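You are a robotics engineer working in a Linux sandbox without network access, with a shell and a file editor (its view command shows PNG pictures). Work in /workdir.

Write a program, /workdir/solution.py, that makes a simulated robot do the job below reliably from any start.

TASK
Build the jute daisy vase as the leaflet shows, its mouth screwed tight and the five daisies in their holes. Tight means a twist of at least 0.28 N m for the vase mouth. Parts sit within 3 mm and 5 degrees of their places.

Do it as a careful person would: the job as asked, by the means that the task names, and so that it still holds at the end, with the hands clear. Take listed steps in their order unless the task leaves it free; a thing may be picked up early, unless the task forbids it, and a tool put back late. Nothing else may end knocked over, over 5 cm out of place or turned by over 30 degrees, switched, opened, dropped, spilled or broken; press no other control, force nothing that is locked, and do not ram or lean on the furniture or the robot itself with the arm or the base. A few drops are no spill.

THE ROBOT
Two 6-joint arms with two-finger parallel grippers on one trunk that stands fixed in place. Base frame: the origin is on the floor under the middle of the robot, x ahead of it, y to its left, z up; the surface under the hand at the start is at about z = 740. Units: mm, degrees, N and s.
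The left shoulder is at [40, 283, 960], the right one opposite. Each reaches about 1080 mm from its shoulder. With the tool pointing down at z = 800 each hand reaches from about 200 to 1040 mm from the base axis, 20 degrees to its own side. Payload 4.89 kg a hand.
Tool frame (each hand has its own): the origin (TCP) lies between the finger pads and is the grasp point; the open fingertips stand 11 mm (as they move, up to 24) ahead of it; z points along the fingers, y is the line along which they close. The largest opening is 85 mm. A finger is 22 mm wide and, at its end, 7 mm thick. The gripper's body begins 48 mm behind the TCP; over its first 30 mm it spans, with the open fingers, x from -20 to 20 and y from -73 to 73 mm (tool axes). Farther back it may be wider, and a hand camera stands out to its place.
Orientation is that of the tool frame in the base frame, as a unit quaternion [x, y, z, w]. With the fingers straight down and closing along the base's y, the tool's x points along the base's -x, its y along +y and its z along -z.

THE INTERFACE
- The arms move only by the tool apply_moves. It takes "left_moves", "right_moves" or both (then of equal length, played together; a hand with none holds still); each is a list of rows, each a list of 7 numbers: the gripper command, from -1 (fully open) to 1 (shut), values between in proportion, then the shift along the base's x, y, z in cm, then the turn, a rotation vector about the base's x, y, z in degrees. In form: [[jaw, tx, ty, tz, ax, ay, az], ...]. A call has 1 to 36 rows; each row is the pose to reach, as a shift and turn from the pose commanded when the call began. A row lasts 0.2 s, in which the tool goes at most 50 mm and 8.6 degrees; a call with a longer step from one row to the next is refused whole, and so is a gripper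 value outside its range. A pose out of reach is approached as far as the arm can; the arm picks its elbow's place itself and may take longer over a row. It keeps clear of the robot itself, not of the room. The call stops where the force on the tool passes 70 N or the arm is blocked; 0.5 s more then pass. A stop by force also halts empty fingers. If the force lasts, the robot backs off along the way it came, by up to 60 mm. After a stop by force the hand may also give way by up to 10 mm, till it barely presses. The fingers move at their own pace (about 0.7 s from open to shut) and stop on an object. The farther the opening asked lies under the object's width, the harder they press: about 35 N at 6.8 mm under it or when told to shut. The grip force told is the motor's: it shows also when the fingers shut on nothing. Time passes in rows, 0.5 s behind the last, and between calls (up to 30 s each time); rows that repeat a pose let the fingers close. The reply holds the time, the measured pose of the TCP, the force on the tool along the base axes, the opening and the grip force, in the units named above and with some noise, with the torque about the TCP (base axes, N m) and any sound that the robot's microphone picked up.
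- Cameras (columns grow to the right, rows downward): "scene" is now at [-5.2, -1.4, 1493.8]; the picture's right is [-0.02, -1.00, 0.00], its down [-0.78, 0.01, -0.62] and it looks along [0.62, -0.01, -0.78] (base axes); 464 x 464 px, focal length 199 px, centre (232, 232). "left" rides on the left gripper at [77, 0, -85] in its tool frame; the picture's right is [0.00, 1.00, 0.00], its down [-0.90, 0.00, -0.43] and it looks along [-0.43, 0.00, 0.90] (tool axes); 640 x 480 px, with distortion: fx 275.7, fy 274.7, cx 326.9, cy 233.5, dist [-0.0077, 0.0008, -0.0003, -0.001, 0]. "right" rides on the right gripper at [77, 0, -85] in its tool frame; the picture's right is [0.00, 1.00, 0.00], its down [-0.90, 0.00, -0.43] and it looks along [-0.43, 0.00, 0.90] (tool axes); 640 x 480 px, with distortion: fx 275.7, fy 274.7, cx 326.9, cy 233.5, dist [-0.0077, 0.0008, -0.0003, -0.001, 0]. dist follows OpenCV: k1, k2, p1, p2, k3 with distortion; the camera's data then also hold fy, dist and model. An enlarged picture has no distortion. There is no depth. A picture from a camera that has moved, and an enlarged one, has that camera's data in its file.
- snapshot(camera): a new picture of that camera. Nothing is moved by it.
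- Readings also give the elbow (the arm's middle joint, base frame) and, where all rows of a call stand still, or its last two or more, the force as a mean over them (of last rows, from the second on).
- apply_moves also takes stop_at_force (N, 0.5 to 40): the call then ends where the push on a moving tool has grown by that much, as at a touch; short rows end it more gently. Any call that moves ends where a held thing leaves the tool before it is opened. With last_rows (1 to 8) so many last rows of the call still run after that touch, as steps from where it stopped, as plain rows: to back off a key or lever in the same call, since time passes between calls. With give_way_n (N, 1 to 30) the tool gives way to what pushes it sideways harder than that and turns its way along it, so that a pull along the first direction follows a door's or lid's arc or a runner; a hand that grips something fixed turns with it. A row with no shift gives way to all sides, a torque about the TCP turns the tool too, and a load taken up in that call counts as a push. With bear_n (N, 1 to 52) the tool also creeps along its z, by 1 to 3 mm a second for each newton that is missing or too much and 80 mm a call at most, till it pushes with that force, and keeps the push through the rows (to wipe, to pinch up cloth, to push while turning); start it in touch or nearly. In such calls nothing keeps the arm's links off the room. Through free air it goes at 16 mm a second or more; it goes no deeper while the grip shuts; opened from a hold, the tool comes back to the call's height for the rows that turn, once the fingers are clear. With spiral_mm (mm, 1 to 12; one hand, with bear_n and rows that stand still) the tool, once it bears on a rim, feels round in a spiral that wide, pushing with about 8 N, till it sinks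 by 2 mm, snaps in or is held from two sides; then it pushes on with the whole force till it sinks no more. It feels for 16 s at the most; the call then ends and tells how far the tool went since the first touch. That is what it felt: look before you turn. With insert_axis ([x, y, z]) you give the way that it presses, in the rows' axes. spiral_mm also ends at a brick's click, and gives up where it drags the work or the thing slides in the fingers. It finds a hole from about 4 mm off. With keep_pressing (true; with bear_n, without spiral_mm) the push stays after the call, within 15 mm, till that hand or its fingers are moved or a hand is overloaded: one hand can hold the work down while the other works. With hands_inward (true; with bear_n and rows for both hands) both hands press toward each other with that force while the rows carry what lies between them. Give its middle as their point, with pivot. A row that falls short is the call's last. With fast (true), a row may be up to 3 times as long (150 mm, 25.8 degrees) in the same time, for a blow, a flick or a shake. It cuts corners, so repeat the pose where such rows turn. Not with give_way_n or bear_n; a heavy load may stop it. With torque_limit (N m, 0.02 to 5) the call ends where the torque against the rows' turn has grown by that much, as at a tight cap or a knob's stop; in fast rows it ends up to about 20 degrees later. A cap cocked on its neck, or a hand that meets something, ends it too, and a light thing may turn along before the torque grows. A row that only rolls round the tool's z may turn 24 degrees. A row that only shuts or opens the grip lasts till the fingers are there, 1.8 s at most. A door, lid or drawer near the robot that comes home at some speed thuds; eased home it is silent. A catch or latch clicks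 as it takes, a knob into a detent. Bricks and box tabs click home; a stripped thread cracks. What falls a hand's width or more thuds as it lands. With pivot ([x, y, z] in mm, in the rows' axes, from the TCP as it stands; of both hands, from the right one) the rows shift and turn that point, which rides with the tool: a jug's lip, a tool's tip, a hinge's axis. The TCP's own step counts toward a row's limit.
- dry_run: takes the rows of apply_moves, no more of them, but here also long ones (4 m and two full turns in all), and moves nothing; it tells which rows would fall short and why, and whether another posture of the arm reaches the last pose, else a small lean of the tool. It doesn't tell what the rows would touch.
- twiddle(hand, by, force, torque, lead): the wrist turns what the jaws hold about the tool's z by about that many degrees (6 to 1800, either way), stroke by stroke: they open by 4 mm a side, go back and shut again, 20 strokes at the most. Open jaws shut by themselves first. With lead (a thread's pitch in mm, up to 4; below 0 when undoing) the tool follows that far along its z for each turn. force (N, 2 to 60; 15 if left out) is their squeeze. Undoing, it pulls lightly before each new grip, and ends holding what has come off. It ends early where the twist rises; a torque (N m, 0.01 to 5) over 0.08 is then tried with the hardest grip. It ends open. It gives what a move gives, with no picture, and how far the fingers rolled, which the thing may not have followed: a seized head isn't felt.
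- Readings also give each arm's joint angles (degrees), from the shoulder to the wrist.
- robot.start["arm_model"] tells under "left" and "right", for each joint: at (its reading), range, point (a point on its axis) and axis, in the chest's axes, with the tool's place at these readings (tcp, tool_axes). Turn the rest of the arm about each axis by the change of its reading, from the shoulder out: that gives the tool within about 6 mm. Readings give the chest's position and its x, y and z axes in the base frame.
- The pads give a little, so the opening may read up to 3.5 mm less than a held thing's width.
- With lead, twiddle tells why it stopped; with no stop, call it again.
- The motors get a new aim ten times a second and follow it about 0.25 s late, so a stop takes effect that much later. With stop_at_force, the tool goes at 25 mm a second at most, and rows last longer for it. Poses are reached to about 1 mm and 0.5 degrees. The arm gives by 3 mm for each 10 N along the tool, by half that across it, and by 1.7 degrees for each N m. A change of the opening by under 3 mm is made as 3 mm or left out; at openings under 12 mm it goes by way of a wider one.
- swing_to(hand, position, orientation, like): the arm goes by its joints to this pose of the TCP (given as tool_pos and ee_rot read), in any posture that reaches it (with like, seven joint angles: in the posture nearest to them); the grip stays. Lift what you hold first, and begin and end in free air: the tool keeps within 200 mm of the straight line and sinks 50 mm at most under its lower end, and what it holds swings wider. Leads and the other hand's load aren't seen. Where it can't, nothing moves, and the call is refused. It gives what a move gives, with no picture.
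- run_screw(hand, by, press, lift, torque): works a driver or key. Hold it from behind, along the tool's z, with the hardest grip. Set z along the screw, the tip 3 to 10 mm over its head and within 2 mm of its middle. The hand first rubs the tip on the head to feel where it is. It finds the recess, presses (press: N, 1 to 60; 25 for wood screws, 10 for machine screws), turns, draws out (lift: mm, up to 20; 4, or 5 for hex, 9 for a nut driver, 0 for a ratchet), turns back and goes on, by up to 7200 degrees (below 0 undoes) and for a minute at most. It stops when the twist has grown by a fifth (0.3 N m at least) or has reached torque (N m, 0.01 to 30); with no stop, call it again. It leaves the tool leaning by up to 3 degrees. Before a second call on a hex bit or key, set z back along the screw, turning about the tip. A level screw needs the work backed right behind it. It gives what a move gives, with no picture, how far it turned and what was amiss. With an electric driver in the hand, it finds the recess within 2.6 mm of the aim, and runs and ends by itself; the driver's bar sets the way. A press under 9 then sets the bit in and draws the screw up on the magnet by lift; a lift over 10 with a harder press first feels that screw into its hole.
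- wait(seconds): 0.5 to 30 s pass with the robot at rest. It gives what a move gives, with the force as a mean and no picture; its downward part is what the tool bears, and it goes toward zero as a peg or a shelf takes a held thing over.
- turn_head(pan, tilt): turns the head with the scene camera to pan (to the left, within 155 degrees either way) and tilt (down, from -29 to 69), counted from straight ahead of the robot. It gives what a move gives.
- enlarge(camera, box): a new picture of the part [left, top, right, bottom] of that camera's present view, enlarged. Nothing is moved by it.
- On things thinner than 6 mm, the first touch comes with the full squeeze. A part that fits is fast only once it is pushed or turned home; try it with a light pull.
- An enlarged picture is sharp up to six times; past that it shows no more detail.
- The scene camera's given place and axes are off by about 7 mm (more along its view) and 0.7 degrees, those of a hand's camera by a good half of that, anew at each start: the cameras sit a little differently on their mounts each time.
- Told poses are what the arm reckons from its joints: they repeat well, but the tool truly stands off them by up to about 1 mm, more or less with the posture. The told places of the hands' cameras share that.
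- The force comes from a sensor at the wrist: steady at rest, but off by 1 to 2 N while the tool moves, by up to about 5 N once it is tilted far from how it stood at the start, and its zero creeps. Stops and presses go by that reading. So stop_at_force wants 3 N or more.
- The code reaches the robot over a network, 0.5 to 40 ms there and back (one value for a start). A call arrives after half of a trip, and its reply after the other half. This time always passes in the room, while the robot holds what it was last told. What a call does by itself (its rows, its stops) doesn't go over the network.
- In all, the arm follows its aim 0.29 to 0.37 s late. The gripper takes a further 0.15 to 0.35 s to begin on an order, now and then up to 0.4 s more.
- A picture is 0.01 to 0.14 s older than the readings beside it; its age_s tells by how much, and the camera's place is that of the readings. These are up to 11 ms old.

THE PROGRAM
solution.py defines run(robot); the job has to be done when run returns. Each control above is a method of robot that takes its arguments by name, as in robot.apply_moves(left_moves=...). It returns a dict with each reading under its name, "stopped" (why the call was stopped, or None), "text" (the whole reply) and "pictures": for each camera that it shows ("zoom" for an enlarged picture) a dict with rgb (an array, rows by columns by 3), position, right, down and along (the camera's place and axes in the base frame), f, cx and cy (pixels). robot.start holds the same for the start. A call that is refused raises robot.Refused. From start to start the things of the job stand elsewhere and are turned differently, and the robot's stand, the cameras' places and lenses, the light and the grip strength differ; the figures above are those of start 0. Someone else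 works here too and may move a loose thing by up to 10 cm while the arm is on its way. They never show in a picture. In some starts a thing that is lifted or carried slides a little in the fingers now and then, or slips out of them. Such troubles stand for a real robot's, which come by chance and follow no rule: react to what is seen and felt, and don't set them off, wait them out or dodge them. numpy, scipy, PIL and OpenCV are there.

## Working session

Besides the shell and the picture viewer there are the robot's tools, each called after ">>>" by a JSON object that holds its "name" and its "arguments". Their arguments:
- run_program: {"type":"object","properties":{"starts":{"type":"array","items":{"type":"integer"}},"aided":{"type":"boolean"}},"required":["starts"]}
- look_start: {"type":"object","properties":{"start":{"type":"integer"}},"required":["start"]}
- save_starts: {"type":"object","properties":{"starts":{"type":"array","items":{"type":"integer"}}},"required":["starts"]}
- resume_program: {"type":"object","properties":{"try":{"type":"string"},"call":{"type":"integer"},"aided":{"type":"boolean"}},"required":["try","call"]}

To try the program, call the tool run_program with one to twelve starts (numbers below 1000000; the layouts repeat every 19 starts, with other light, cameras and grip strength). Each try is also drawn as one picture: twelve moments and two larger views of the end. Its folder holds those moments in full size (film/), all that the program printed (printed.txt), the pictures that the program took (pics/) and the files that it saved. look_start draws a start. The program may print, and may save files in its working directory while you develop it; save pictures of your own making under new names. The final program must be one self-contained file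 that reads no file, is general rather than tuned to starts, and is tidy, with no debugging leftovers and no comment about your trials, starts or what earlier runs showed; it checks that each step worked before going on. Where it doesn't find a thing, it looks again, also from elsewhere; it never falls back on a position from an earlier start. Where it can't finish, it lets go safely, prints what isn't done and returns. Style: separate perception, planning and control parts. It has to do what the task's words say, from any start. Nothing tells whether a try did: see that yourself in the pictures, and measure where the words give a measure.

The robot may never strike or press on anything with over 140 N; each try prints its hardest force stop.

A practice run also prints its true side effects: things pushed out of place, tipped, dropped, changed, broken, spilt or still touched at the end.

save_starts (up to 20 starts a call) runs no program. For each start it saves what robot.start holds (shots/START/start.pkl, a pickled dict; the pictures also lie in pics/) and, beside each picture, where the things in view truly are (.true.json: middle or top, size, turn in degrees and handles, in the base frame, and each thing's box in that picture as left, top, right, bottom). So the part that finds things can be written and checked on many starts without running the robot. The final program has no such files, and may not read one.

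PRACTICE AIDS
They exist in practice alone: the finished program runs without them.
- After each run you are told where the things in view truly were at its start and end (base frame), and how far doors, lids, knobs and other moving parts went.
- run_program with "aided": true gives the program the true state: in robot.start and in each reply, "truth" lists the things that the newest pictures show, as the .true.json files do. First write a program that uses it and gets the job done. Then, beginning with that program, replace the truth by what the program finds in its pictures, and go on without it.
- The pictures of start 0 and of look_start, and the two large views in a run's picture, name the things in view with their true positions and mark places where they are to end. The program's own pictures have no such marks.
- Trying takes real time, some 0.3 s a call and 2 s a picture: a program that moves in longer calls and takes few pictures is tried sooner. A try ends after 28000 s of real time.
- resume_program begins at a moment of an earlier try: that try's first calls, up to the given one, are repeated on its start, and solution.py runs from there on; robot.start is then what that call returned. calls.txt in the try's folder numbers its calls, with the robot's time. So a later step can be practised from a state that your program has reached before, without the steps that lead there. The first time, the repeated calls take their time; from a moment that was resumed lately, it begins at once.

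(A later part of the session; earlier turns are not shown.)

>>> {"name": "run_program", "arguments": {"starts": [167,127,142,152,178,164,158,111,161,156,102,153], "aided": true}}

```text
start 167: the program ran to its end; ended at 719 s after 420 calls; force stops 0; side effects: none; picture: runs/042_start167/film.png
truly, at the start (base frame, mm): green wound ring middle [616.0, 108.0, 758.0], turned 1.0 degrees; cream wound ring middle [824.0, 82.0, 758.0], turned 15.0 degrees; red wound ring middle [604.0, 293.0, 756.0], turned 91.0 degrees; beige wound ring middle [765.0, 255.0, 758.0], turned -90.0 degrees; purple wound ring middle [792.0, 326.0, 758.0], turned -124.0 degrees; five-hole stem block middle [661.0, -192.0, 762.0], turned 93.0 degrees; short twine daisy middle [706.0, -288.0, 753.0], turned -6.0 degrees; short twine daisy middle [780.0, -50.0, 779.0], turned -90.0 degrees; middling twine daisy middle [833.0, -61.0, 753.0], turned 136.0 degrees; middling twine daisy middle [783.0, -285.0, 753.0], turned -53.0 degrees; tall twine daisy middle [751.0, -157.0, 774.0], turned -116.0 degrees; vase mouth middle [682.0, -42.0, 764.0], turned 169.0 degrees; vase foot middle [725.0, 55.0, 812.0], turned -90.0 degrees; project board middle [725.0, 55.0, 756.0], turned -90.0 degrees
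truly, at the end (base frame, mm): green wound ring middle [724.0, 55.0, 774.0], turned -10.0 degrees; cream wound ring middle [725.0, 55.0, 793.0], turned 14.0 degrees; red wound ring middle [724.0, 55.0, 812.0], turned 70.0 degrees; beige wound ring middle [725.0, 56.0, 831.0], turned -123.0 degrees; purple wound ring middle [724.0, 55.0, 850.0], turned -148.0 degrees; five-hole stem block middle [725.0, 55.0, 889.0], turned 90.0 degrees; short twine daisy middle [725.0, 36.0, 908.0], turned -54.0 degrees; short twine daisy middle [725.0, 73.0, 908.0], turned -20.0 degrees; middling twine daisy middle [706.0, 56.0, 919.0], turned 162.0 degrees; middling twine daisy middle [743.0, 54.0, 919.0], turned 165.0 degrees; tall twine daisy middle [725.0, 55.0, 931.0], turned 170.0 degrees; vase mouth middle [725.0, 55.0, 875.0], turned 23.0 degrees
[105] beige ring: it has been moved; looking again.
[226] The mouth is tight: it bore 0.96 N m.
[412] tall pink daisy: it does not sit in its place; looking again.
[419] The vase is built.

start 127: the program ran to its end; ended at 785 s after 461 calls; force stops 0; side effects: none; picture: runs/042_start127/film.png
truly, at the start (base frame, mm): green wound ring middle [741.0, 506.0, 754.0], turned 124.0 degrees; cream wound ring middle [825.0, 265.0, 758.0], turned -90.0 degrees; red wound ring middle [824.0, 439.0, 758.0], turned -73.0 degrees; beige wound ring middle [835.0, 356.0, 758.0], turned -7.0 degrees; purple wound ring middle [690.0, 250.0, 758.0], turned -39.0 degrees; five-hole stem block middle [774.0, -151.0, 762.0], turned -77.0 degrees; short twine daisy middle [686.0, 146.0, 764.0], turned -65.0 degrees; short twine daisy middle [882.0, 39.0, 764.0], turned -66.0 degrees; middling twine daisy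 middle [790.0, 5.0, 758.0], turned -171.0 degrees; middling twine daisy middle [843.0, -238.0, 749.0], turned -100.0 degrees; tall twine daisy middle [901.0, 203.0, 757.0], turned -151.0 degrees; vase mouth middle [653.0, 49.0, 761.0], turned -102.0 degrees; vase foot middle [775.0, 155.0, 812.0], turned -90.0 degrees
truly, at the end (base frame, mm): green wound ring middle [774.0, 156.0, 774.0], turned 89.0 degrees; cream wound ring middle [775.0, 155.0, 793.0], turned -101.0 degrees; red wound ring middle [774.0, 155.0, 812.0], turned -96.0 degrees; beige wound ring middle [774.0, 155.0, 831.0], turned -30.0 degrees; purple wound ring middle [775.0, 155.0, 850.0], turned -52.0 degrees; five-hole stem block middle [775.0, 155.0, 889.0], turned -90.0 degrees; short twine daisy middle [775.0, 136.0, 908.0], turned -20.0 degrees; short twine daisy middle [775.0, 175.0, 908.0], turned 22.0 degrees; middling twine daisy middle [756.0, 157.0, 919.0], turned 173.0 degrees; middling twine daisy middle [793.0, 154.0, 919.0], turned 176.0 degrees; tall twine daisy middle [774.0, 154.0, 931.0], turned 112.0 degrees; vase mouth middle [775.0, 155.0, 875.0], turned -168.0 degrees
[111] beige ring: it slipped out of the fingers; looking again.
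[244] The mouth is tight: it bore 0.94 N m.
[460] The vase is built.

start 142: the program ran to its end; ended at 679 s after 416 calls; force stops 0; side effects: none; picture: runs/042_start142/film.png
truly, at the start (base frame, mm): green wound ring middle [620.0, 245.0, 758.0], turned -90.0 degrees; cream wound ring middle [743.0, 167.0, 758.0], turned -30.0 degrees; red wound ring middle [678.0, 347.0, 758.0], turned -159.0 degrees; beige wound ring middle [715.0, 255.0, 758.0], turned -90.0 degrees; purple wound ring middle [579.0, 40.0, 758.0], turned -111.0 degrees; five-hole stem block middle [554.0, -159.0, 759.0], turned 103.0 degrees; short twine daisy middle [785.0, -211.0, 764.0], turned -114.0 degrees; short twine daisy middle [760.0, 56.0, 764.0], turned 179.0 degrees; middling twine daisy middle [703.0, -137.0, 758.0], turned -4.0 degrees; middling twine daisy middle [664.0, -206.0, 758.0], turned 76.0 degrees; tall twine daisy middle [780.0, -36.0, 761.0], turned 178.0 degrees; vase mouth middle [575.0, -47.0, 764.0], turned -134.0 degrees; vase foot middle [675.0, 55.0, 812.0], turned -90.0 degrees; project board middle [675.0, 55.0, 756.0], turned -90.0 degrees
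truly, at the end (base frame, mm): green wound ring middle [675.0, 55.0, 774.0], turned -101.0 degrees; cream wound ring middle [675.0, 55.0, 793.0], turned -45.0 degrees; red wound ring middle [675.0, 56.0, 812.0], turned 171.0 degrees; beige wound ring middle [674.0, 55.0, 831.0], turned -112.0 degrees; purple wound ring middle [674.0, 54.0, 850.0], turned -112.0 degrees; five-hole stem block middle [674.0, 56.0, 889.0], turned 91.0 degrees; short twine daisy middle [674.0, 35.0, 908.0], turned 170.0 degrees; short twine daisy middle [675.0, 74.0, 908.0], turned -2.0 degrees; middling twine daisy middle [654.0, 55.0, 919.0], turned 122.0 degrees; tall twine daisy middle [674.0, 54.0, 931.0], turned -21.0 degrees; vase mouth middle [675.0, 55.0, 875.0], turned 173.0 degrees
[197] The mouth is tight: it bore 0.77 N m.
[415] The vase is built.

start 152: the program ran to its end; ended at 814 s after 460 calls; force stops 0; side effects: none; picture: runs/042_start152/film.png
truly, at the start (base frame, mm): green wound ring middle [570.0, 66.0, 758.0], turned -9.0 degrees; cream wound ring middle [702.0, 185.0, 758.0], turned 89.0 degrees; red wound ring middle [595.0, 287.0, 758.0], turned -134.0 degrees; beige wound ring middle [769.0, 263.0, 758.0], turned -133.0 degrees; purple wound ring middle [750.0, 343.0, 758.0], turned -89.0 degrees; five-hole stem block middle [570.0, -192.0, 762.0], turned -164.0 degrees; short twine daisy middle [743.0, -328.0, 749.0], turned 133.0 degrees; short twine daisy middle [771.0, 28.0, 764.0], turned -154.0 degrees; middling twine daisy middle [764.0, -63.0, 788.0], turned -104.0 degrees; middling twine daisy middle [697.0, -204.0, 758.0], turned 3.0 degrees; tall twine daisy middle [729.0, -145.0, 803.0], turned -90.0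 degrees; vase mouth middle [579.0, -42.0, 764.0], turned 10.0 degrees; vase foot middle [675.0, 55.0, 812.0], turned -90.0 degrees; project board middle [675.0, 55.0, 756.0], turned -90.0 degrees; light switch rocker middle [1085.0, -470.0, 1193.0], turned to 7.0 degrees (shut -7.0, open 7.0)
truly, at the end (base frame, mm): green wound ring middle [675.0, 55.0, 774.0], turned -17.0 degrees; cream wound ring middle [675.0, 55.0, 793.0], turned 76.0 degrees; red wound ring middle [675.0, 56.0, 812.0], turned -155.0 degrees; beige wound ring middle [675.0, 55.0, 831.0], turned -154.0 degrees; purple wound ring middle [675.0, 56.0, 850.0], turned -110.0 degrees; five-hole stem block middle [674.0, 56.0, 889.0], turned -178.0 degrees; short twine daisy middle [675.0, 36.0, 908.0], turned -102.0 degrees; short twine daisy middle [673.0, 75.0, 908.0], turned -4.0 degrees; middling twine daisy middle [656.0, 57.0, 919.0], turned 65.0 degrees; middling twine daisy middle [695.0, 56.0, 919.0], turned -29.0 degrees; tall twine daisy middle [674.0, 54.0, 931.0], turned -50.0 degrees; vase mouth middle [675.0, 55.0, 875.0], turned -53.0 degrees
truly, parts that move: light switch rocker turns from -7 (shut) to 7 (open) degrees: 7 at the start, 7 to 7 on the way, 7 at the end
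[196] The mouth is tight: it bore 0.77 N m.
[345] middling white daisy: it is not where it was; looking again.
[459] The vase is built.

start 178: the program ran to its end; ended at 666 s after 419 calls; force stops 0; side effects: none; picture: runs/042_start178/film.png
truly, at the start (base frame, mm): green wound ring middle [678.0, 147.0, 758.0], turned 21.0 degrees; cream wound ring middle [756.0, 94.0, 758.0], turned -4.0 degrees; red wound ring middle [734.0, 319.0, 758.0], turned -132.0 degrees; beige wound ring middle [789.0, 184.0, 758.0], turned -172.0 degrees; purple wound ring middle [632.0, 64.0, 758.0], turned 2.0 degrees; five-hole stem block middle [641.0, -215.0, 762.0], turned 116.0 degrees; short twine daisy middle [837.0, -407.0, 768.0], turned -25.0 degrees; short twine daisy middle [825.0, 35.0, 755.0], turned -121.0 degrees; middling twine daisy middle [811.0, -95.0, 758.0], turned 162.0 degrees; middling twine daisy middle [845.0, -275.0, 753.0], turned 37.0 degrees; tall twine daisy middle [755.0, -212.0, 774.0], turned -107.0 degrees; vase mouth middle [642.0, -113.0, 764.0], turned -113.0 degrees; vase foot middle [725.0, 5.0, 812.0], turned -90.0 degrees; project board middle [725.0, 5.0, 756.0], turned -90.0 degrees
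truly, at the end (base frame, mm): green wound ring middle [725.0, 5.0, 774.0], turned 8.0 degrees; cream wound ring middle [725.0, 5.0, 793.0], turned -12.0 degrees; red wound ring middle [725.0, 5.0, 812.0], turned -162.0 degrees; beige wound ring middle [726.0, 5.0, 831.0], turned 167.0 degrees; purple wound ring middle [726.0, 5.0, 850.0], turned -11.0 degrees; five-hole stem block middle [725.0, 5.0, 889.0], turned 90.0 degrees; short twine daisy middle [724.0, -13.0, 908.0], turned 145.0 degrees; short twine daisy middle [725.0, 25.0, 908.0], turned 115.0 degrees; middling twine daisy middle [705.0, 6.0, 919.0], turned 130.0 degrees; middling twine daisy middle [743.0, 7.0, 919.0], turned 166.0 degrees; tall twine daisy middle [723.0, 7.0, 931.0], turned 170.0 degrees; vase mouth middle [725.0, 5.0, 875.0], turned -176.0 degrees
[216] The mouth is tight: it bore 0.99 N m.
[418] The vase is built.

start 164: the program ran to its end; ended at 747 s after 456 calls; force stops 0; side effects: none; picture: runs/042_start164/film.png
truly, at the start (base frame, mm): green wound ring middle [639.0, 297.0, 758.0], turned -55.0 degrees; cream wound ring middle [728.0, 212.0, 758.0], turned 23.0 degrees; red wound ring middle [798.0, 358.0, 758.0], turned -48.0 degrees; beige wound ring middle [814.0, 248.0, 758.0], turned 14.0 degrees; purple wound ring middle [626.0, 112.0, 758.0], turned 114.0 degrees; five-hole stem block middle [606.0, -130.0, 760.0], turned 55.0 degrees; short twine daisy middle [724.0, -170.0, 764.0], turned -82.0 degrees; short twine daisy middle [757.0, 4.0, 764.0], turned -177.0 degrees; middling twine daisy middle [840.0, 55.0, 753.0], turned 44.0 degrees; middling twine daisy middle [836.0, -151.0, 753.0], turned 126.0 degrees; tall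 twine daisy middle [763.0, -74.0, 775.0], turned -79.0 degrees; vase mouth middle [746.0, -243.0, 760.0], turned -62.0 degrees; vase foot middle [725.0, 105.0, 812.0], turned -90.0 degrees; project board middle [725.0, 105.0, 756.0], turned -90.0 degrees
truly, at the end (base frame, mm): green wound ring middle [725.0, 106.0, 774.0], turned -76.0 degrees; cream wound ring middle [725.0, 105.0, 793.0], turned 11.0 degrees; red wound ring middle [725.0, 105.0, 812.0], turned -72.0 degrees; beige wound ring middle [725.0, 106.0, 831.0], turned -1.0 degrees; purple wound ring middle [724.0, 105.0, 850.0], turned 107.0 degrees; five-hole stem block middle [725.0, 105.0, 889.0], turned -2.0 degrees; short twine daisy middle [725.0, 85.0, 908.0], turned -15.0 degrees; short twine daisy middle [726.0, 124.0, 908.0], turned 54.0 degrees; middling twine daisy middle [707.0, 104.0, 919.0], turned 23.0 degrees; middling twine daisy middle [746.0, 106.0, 919.0], turned 170.0 degrees; tall twine daisy middle [725.0, 107.0, 931.0], turned 11.0 degrees; vase mouth middle [725.0, 105.0, 875.0], turned -82.0 degrees
[199] The mouth is tight: it bore 0.79 N m.
[355] middling white daisy: it slipped out of the fingers; looking again.
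[455] The vase is built.

start 158: the program ran to its end; ended at 687 s after 434 calls; force stops 0; side effects: none; picture: runs/042_start158/film.png
truly, at the start (base frame, mm): green wound ring middle [750.0, 433.0, 758.0], turned 76.0 degrees; cream wound ring middle [710.0, 248.0, 758.0], turned 170.0 degrees; red wound ring middle [570.0, 224.0, 758.0], turned -81.0 degrees; beige wound ring middle [666.0, 338.0, 758.0], turned 12.0 degrees; purple wound ring middle [578.0, 305.0, 758.0], turned 88.0 degrees; five-hole stem block middle [603.0, -93.0, 762.0], turned -83.0 degrees; short twine daisy middle [691.0, -135.0, 764.0], turned -154.0 degrees; short twine daisy middle [693.0, 68.0, 764.0], turned -14.0 degrees; middling twine daisy middle [787.0, 60.0, 754.0], turned -152.0 degrees; middling twine daisy middle [590.0, 100.0, 758.0], turned -166.0 degrees; tall twine daisy middle [786.0, 185.0, 757.0], turned -19.0 degrees; vase mouth middle [558.0, -15.0, 762.0], turned -90.0 degrees; vase foot middle [675.0, 155.0, 812.0], turned -90.0 degrees; project board middle [675.0, 155.0, 756.0], turned -90.0 degrees
truly, at the end (base frame, mm): green wound ring middle [675.0, 154.0, 774.0], turned 51.0 degrees; cream wound ring middle [675.0, 156.0, 793.0], turned 152.0 degrees; red wound ring middle [675.0, 155.0, 812.0], turned -92.0 degrees; beige wound ring middle [675.0, 155.0, 831.0], turned -19.0 degrees; purple wound ring middle [674.0, 155.0, 850.0], turned 62.0 degrees; five-hole stem block middle [675.0, 154.0, 889.0], turned -89.0 degrees; short twine daisy middle [675.0, 134.0, 908.0], turned 167.0 degrees; short twine daisy middle [674.0, 173.0, 908.0], turned -9.0 degrees; middling twine daisy middle [658.0, 153.0, 919.0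], turned 20.0 degrees; middling twine daisy middle [694.0, 156.0, 919.0], turned -13.0 degrees; tall twine daisy middle [676.0, 155.0, 931.0], turned -6.0 degrees; vase mouth middle [675.0, 155.0, 875.0], turned -141.0 degrees
[213] The mouth is tight: it bore 0.71 N m.
[433] The vase is built.

start 111: the program ran to its end; ended at 678 s after 415 calls; force stops 0; side effects: none; picture: runs/042_start111/film.png
truly, at the start (base frame, mm): green wound ring middle [677.0, 307.0, 758.0], turned 123.0 degrees; cream wound ring middle [679.0, 92.0, 758.0], turned -102.0 degrees; red wound ring middle [585.0, 275.0, 758.0], turned -90.0 degrees; beige wound ring middle [665.0, 205.0, 758.0], turned -90.0 degrees; purple wound ring middle [530.0, 123.0, 758.0], turned 110.0 degrees; five-hole stem block middle [569.0, -175.0, 762.0], turned 84.0 degrees; short twine daisy middle [734.0, -285.0, 754.0], turned 147.0 degrees; short twine daisy middle [734.0, -20.0, 754.0], turned 60.0 degrees; middling twine daisy middle [667.0, -74.0, 758.0], turned 134.0 degrees; middling twine daisy middle [661.0, -336.0, 753.0], turned 45.0 degrees; tall twine daisy middle [740.0, -129.0, 757.0], turned -159.0 degrees; vase mouth middle [551.0, -89.0, 764.0], turned -176.0 degrees; vase foot middle [625.0, 5.0, 812.0], turned -90.0 degrees; vase leaflet middle [909.0, 93.0, 873.0], turned -96.0 degrees; project board middle [625.0, 5.0, 756.0], turned -90.0 degrees
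truly, at the end (base frame, mm): green wound ring middle [625.0, 6.0, 774.0], turned 90.0 degrees; cream wound ring middle [625.0, 6.0, 793.0], turned -117.0 degrees; red wound ring middle [625.0, 6.0, 812.0], turned -119.0 degrees; beige wound ring middle [625.0, 6.0, 831.0], turned -121.0 degrees; purple wound ring middle [625.0, 5.0, 850.0], turned 90.0 degrees; five-hole stem block middle [624.0, 5.0, 889.0], turned 92.0 degrees; short twine daisy middle [622.0, 24.0, 908.0], turned 9.0 degrees; short twine daisy middle [624.0, -14.0, 908.0], turned 163.0 degrees; middling twine daisy middle [605.0, 5.0, 919.0], turned 149.0 degrees; middling twine daisy middle [645.0, 4.0, 919.0], turned 169.0 degrees; tall twine daisy middle [623.0, 7.0, 931.0], turned 138.0 degrees; vase mouth middle [625.0, 5.0, 875.0], turned 122.0 degrees
[211] The mouth is tight: it bore 0.78 N m.
[414] The vase is built.

start 161: the program ran to its end; ended at 722 s after 445 calls; force stops 0; side effects: none; picture: runs/042_start161/film.png
truly, at the start (base frame, mm): green wound ring middle [620.0, 245.0, 758.0], turned -90.0 degrees; cream wound ring middle [743.0, 167.0, 758.0], turned -30.0 degrees; red wound ring middle [678.0, 347.0, 758.0], turned -159.0 degrees; beige wound ring middle [715.0, 255.0, 758.0], turned -90.0 degrees; purple wound ring middle [579.0, 40.0, 758.0], turned -111.0 degrees; five-hole stem block middle [554.0, -159.0, 759.0], turned 103.0 degrees; short twine daisy middle [785.0, -211.0, 764.0], turned -114.0 degrees; short twine daisy middle [760.0, 56.0, 764.0], turned 179.0 degrees; middling twine daisy middle [703.0, -137.0, 758.0], turned -4.0 degrees; middling twine daisy middle [664.0, -206.0, 758.0], turned 76.0 degrees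; tall twine daisy middle [780.0, -36.0, 761.0], turned 178.0 degrees; vase mouth middle [575.0, -47.0, 764.0], turned -134.0 degrees; vase foot middle [675.0, 55.0, 812.0], turned -90.0 degrees; project board middle [675.0, 55.0, 756.0], turned -90.0 degrees
truly, at the end (base frame, mm): green wound ring middle [675.0, 55.0, 774.0], turned -111.0 degrees; cream wound ring middle [674.0, 55.0, 793.0], turned -45.0 degrees; red wound ring middle [675.0, 56.0, 812.0], turned 163.0 degrees; beige wound ring middle [674.0, 55.0, 831.0], turned -123.0 degrees; purple wound ring middle [674.0, 55.0, 850.0], turned -124.0 degrees; five-hole stem block middle [675.0, 55.0, 889.0], turned 90.0 degrees; short twine daisy middle [676.0, 36.0, 908.0], turned 147.0 degrees; short twine daisy middle [676.0, 74.0, 908.0], turned -4.0 degrees; middling twine daisy middle [655.0, 56.0, 919.0], turned 129.0 degrees; middling twine daisy middle [696.0, 56.0, 919.0], turned 165.0 degrees; tall twine daisy middle [675.0, 54.0, 931.0], turned -21.0 degrees; vase mouth middle [675.0, 55.0, 875.0], turned 164.0 degrees
[210] The mouth is tight: it bore 0.84 N m.
[235] stem block: it does not sit in its place; looking again.
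[444] The vase is built.

start 156: the program ran to its end; ended at 741 s after 436 calls; force stops 0; side effects: none; picture: runs/042_start156/film.png
truly, at the start (base frame, mm): green wound ring middle [660.0, 381.0, 758.0], turned -33.0 degrees; cream wound ring middle [720.0, 201.0, 758.0], turned 122.0 degrees; red wound ring middle [547.0, 319.0, 758.0], turned -69.0 degrees; beige wound ring middle [665.0, 305.0, 758.0], turned -90.0 degrees; purple wound ring middle [538.0, 172.0, 758.0], turned -121.0 degrees; five-hole stem block middle [617.0, -251.0, 757.0], turned -102.0 degrees; short twine daisy middle [737.0, -193.0, 754.0], turned 127.0 degrees; short twine daisy middle [771.0, 221.0, 768.0], turned -101.0 degrees; middling twine daisy middle [759.0, 28.0, 753.0], turned -137.0 degrees; middling twine daisy middle [698.0, -280.0, 749.0], turned -85.0 degrees; tall twine daisy middle [623.0, -18.0, 761.0], turned 19.0 degrees; vase mouth middle [555.0, 1.0, 764.0], turned 115.0 degrees; vase foot middle [625.0, 105.0, 812.0], turned -90.0 degrees; project board middle [625.0, 105.0, 756.0], turned -90.0 degrees
truly, at the end (base frame, mm): green wound ring middle [625.0, 106.0, 774.0], turned -64.0 degrees; cream wound ring middle [624.0, 105.0, 793.0], turned 104.0 degrees; red wound ring middle [625.0, 106.0, 812.0], turned -100.0 degrees; beige wound ring middle [625.0, 105.0, 831.0], turned -120.0 degrees; purple wound ring middle [626.0, 105.0, 850.0], turned -140.0 degrees; five-hole stem block middle [626.0, 105.0, 889.0], turned -90.0 degrees; short twine daisy middle [626.0, 85.0, 908.0], turned 99.0 degrees; short twine daisy middle [625.0, 125.0, 908.0], turned 18.0 degrees; middling twine daisy middle [605.0, 106.0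, 919.0], turned -57.0 degrees; middling twine daisy middle [647.0, 103.0, 919.0], turned -11.0 degrees; tall twine daisy middle [626.0, 107.0, 931.0], turned -134.0 degrees; vase mouth middle [625.0, 105.0, 875.0], turned 46.0 degrees
[30] green ring: it has been moved; looking again.
[233] The mouth is tight: it bore 0.86 N m.
[435] The vase is built.

start 102: the program ran to its end; ended at 710 s after 448 calls; force stops 0; side effects: none; picture: runs/042_start102/film.png
truly, at the start (base frame, mm): green wound ring middle [678.0, 147.0, 758.0], turned 21.0 degrees; cream wound ring middle [756.0, 94.0, 758.0], turned -4.0 degrees; red wound ring middle [734.0, 319.0, 758.0], turned -132.0 degrees; beige wound ring middle [789.0, 184.0, 758.0], turned -172.0 degrees; purple wound ring middle [632.0, 64.0, 758.0], turned 2.0 degrees; five-hole stem block middle [641.0, -215.0, 762.0], turned 116.0 degrees; short twine daisy middle [838.0, -407.0, 768.0], turned -25.0 degrees; short twine daisy middle [825.0, 35.0, 755.0], turned -121.0 degrees; middling twine daisy middle [811.0, -95.0, 758.0], turned 162.0 degrees; middling twine daisy middle [845.0, -275.0, 753.0], turned 37.0 degrees; tall twine daisy middle [755.0, -212.0, 774.0], turned -107.0 degrees; vase mouth middle [642.0, -113.0, 764.0], turned -113.0 degrees; vase foot middle [725.0, 5.0, 812.0], turned -90.0 degrees; project board middle [725.0, 5.0, 756.0], turned -90.0 degrees
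truly, at the end (base frame, mm): green wound ring middle [725.0, 5.0, 774.0], turned 5.0 degrees; cream wound ring middle [725.0, 5.0, 793.0], turned -22.0 degrees; red wound ring middle [725.0, 6.0, 812.0], turned -160.0 degrees; beige wound ring middle [725.0, 6.0, 831.0], turned 166.0 degrees; purple wound ring middle [725.0, 6.0, 850.0], turned -13.0 degrees; five-hole stem block middle [725.0, 4.0, 889.0], turned 91.0 degrees; short twine daisy middle [726.0, -14.0, 908.0], turned 71.0 degrees; short twine daisy middle [725.0, 24.0, 908.0], turned 114.0 degrees; middling twine daisy middle [706.0, 5.0, 919.0], turned 119.0 degrees; middling twine daisy middle [742.0, 6.0, 919.0], turned 166.0 degrees; tall twine daisy middle [724.0, 4.0, 931.0], turned 169.0 degrees; vase mouth middle [725.0, 5.0, 875.0], turned -176.0 degrees
[215] The mouth is tight: it bore 0.91 N m.
[226] stem block: it has been moved; looking again.
[447] The vase is built.

start 153: the program ran to its end; ended at 706 s after 428 calls; force stops 0; side effects: none; picture: runs/042_start153/film.png
truly, at the start (base frame, mm): green wound ring middle [641.0, 265.0, 758.0], turned 101.0 degrees; cream wound ring middle [813.0, 134.0, 758.0], turned -165.0 degrees; red wound ring middle [783.0, 366.0, 758.0], turned -129.0 degrees; beige wound ring middle [765.0, 255.0, 758.0], turned -90.0 degrees; purple wound ring middle [742.0, 448.0, 749.0], turned -175.0 degrees; five-hole stem block middle [667.0, -188.0, 762.0], turned -23.0 degrees; short twine daisy middle [636.0, 27.0, 764.0], turned -21.0 degrees; short twine daisy middle [743.0, -92.0, 764.0], turned 175.0 degrees; middling twine daisy middle [843.0, 200.0, 753.0], turned 161.0 degrees; middling twine daisy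 middle [791.0, -330.0, 749.0], turned 178.0 degrees; tall twine daisy middle [868.0, -72.0, 757.0], turned -132.0 degrees; vase mouth middle [675.0, -60.0, 764.0], turned -90.0 degrees; vase foot middle [725.0, 55.0, 812.0], turned -90.0 degrees; project board middle [725.0, 55.0, 756.0], turned -90.0 degrees
truly, at the end (base frame, mm): green wound ring middle [725.0, 55.0, 774.0], turned 76.0 degrees; cream wound ring middle [724.0, 54.0, 793.0], turned -171.0 degrees; red wound ring middle [725.0, 55.0, 812.0], turned -155.0 degrees; beige wound ring middle [725.0, 56.0, 831.0], turned -115.0 degrees; purple wound ring middle [725.0, 55.0, 850.0], turned 142.0 degrees; five-hole stem block middle [725.0, 54.0, 889.0], turned -1.0 degrees; short twine daisy middle [725.0, 73.0, 908.0], turned 162.0 degrees; short twine daisy middle [726.0, 35.0, 908.0], turned 167.0 degrees; middling twine daisy middle [706.0, 54.0, 919.0], turned 29.0 degrees; middling twine daisy middle [743.0, 55.0, 919.0], turned 174.0 degrees; tall twine daisy middle [725.0, 53.0, 931.0], turned -92.0 degrees; vase mouth middle [725.0, 55.0, 875.0], turned -147.0 degrees
[206] The mouth is tight: it bore 0.78 N m.
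[427] The vase is built.
```

```bash
cd /workdir; cat t_fin.py; export OMP_NUM_THREADS=1; python t_fin.py 042; ls runs/042_start156 | head -30; ls runs | tail -20
```

```text
import glob,pickle,re,sys,numpy as np
for run in sorted(sum([glob.glob('/workdir/runs/%s_start*'%a) for a in sys.argv[1:]],[])):
    fs=sorted(glob.glob(run+'/d*fit_planted*.pkl'),key=lambda f:int(re.search(r'(\d+)\.pkl',f).group(1)))
    if not fs: continue
    t=pickle.load(open(fs[-1],'rb'))[2]
    if not t: continue
    b=[x for x in t if x['name'].startswith('five')]
    if not b: continue
    print(run[-11:],'blk',b[0]['yaw'],b[0]['tilt'],[(x['name'][0],x['tilt'],[int(v) for v in np.subtract(x['centre'],b[0]['centre'])[:2]]) for x in t if 'daisy' in x['name'] and x['centre'][2]>880])
42_start102 blk 91.0 0 [('s', 4, [1, -18]), ('s', 4, [0, 20]), ('m', 3, [-19, 1]), ('m', 5, [17, 2]), ('t', 0, [-1, 0])]
42_start111 blk 92.0 0 [('s', 4, [-2, 19]), ('s', 4, [0, -19]), ('m', 3, [-19, 0]), ('m', 5, [21, -1]), ('t', 3, [-1, 2])]
42_start127 blk -90.0 0 [('s', 0, [0, -19]), ('s', 0, [0, 20]), ('m', 4, [-19, 2]), ('m', 3, [18, -1]), ('t', 1, [-1, -1])]
42_start142 blk 91.0 0 [('s', 3, [0, -21]), ('s', 2, [1, 18]), ('m', 3, [-20, -1]), ('m', 4, [21, -1]), ('t', 3, [0, -2])]
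42_start152 blk -178.0 0 [('s', 1, [1, -20]), ('s', 0, [-1, 19]), ('m', 4, [-18, 1]), ('m', 1, [21, 0]), ('t', 3, [0, -2])]
42_start153 blk -1.0 0 [('s', 0, [0, 19]), ('s', 4, [1, -19]), ('m', 0, [-19, 0]), ('m', 4, [18, 1]), ('t', 1, [0, -1])]
42_start156 blk -90.0 0 [('s', 2, [0, -20]), ('s', 3, [-1, 20]), ('m', 3, [-21, 1]), ('m', 4, [21, -2]), ('t', 3, [0, 2])]
42_start158 blk -89.0 0 [('s', 2, [0, -20]), ('s', 0, [-1, 19]), ('m', 3, [-17, -1]), ('m', 4, [19, 2]), ('t', 1, [1, 1])]
42_start161 blk 90.0 0 [('s', 3, [1, -19]), ('s', 0, [1, 19]), ('m', 3, [-20, 1]), ('m', 5, [21, 1]), ('t', 1, [0, -1])]
42_start164 blk -2.0 0 [('s', 3, [0, -20]), ('s', 2, [1, 19]), ('m', 4, [-18, -1]), ('m', 4, [21, 1]), ('t', 2, [0, 2])]
42_start167 blk 90.0 0 [('s', 3, [0, -19]), ('s', 0, [0, 18]), ('m', 4, [-19, 1]), ('m', 3, [18, -1]), ('t', 1, [0, 0])]
42_start178 blk 90.0 0 [('s', 3, [-1, -18]), ('s', 2, [0, 20]), ('m', 3, [-20, 1]), ('m', 4, [18, 2]), ('t', 3, [-2, 2])]
calls.txt
d022_find_parts1.pkl
d027_refit2.pkl
d030_is_there3.pkl
d048_find_parts4.pkl
d053_refit5.pkl
d056_is_there6.pkl
d062_fit_base7.pkl
d062_fit_held8.pkl
d074_fit_built9.pkl
d078_refit10.pkl
d081_is_there11.pkl
d087_fit_base12.pkl
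d087_fit_held13.pkl
d099_fit_built14.pkl
d103_refit15.pkl
d106_is_there16.pkl
d112_fit_base17.pkl
d112_fit_held18.pkl
d124_fit_built19.pkl
d128_refit20.pkl
d131_is_there21.pkl
d137_fit_base22.pkl
d137_fit_held23.pkl
d149_fit_built24.pkl
d153_refit25.pkl
d156_is_there26.pkl
d162_fit_base27.pkl
d162_fit_held28.pkl
d174_fit_built29.pkl
037_start32
037_start35
037_start36
037_start40
037_start43
037_start44
037_start50
037_start56
042_start102
042_start111
042_start127
042_start142
042_start152
042_start153
042_start156
042_start158
042_start161
042_start164
042_start167
042_start178
```

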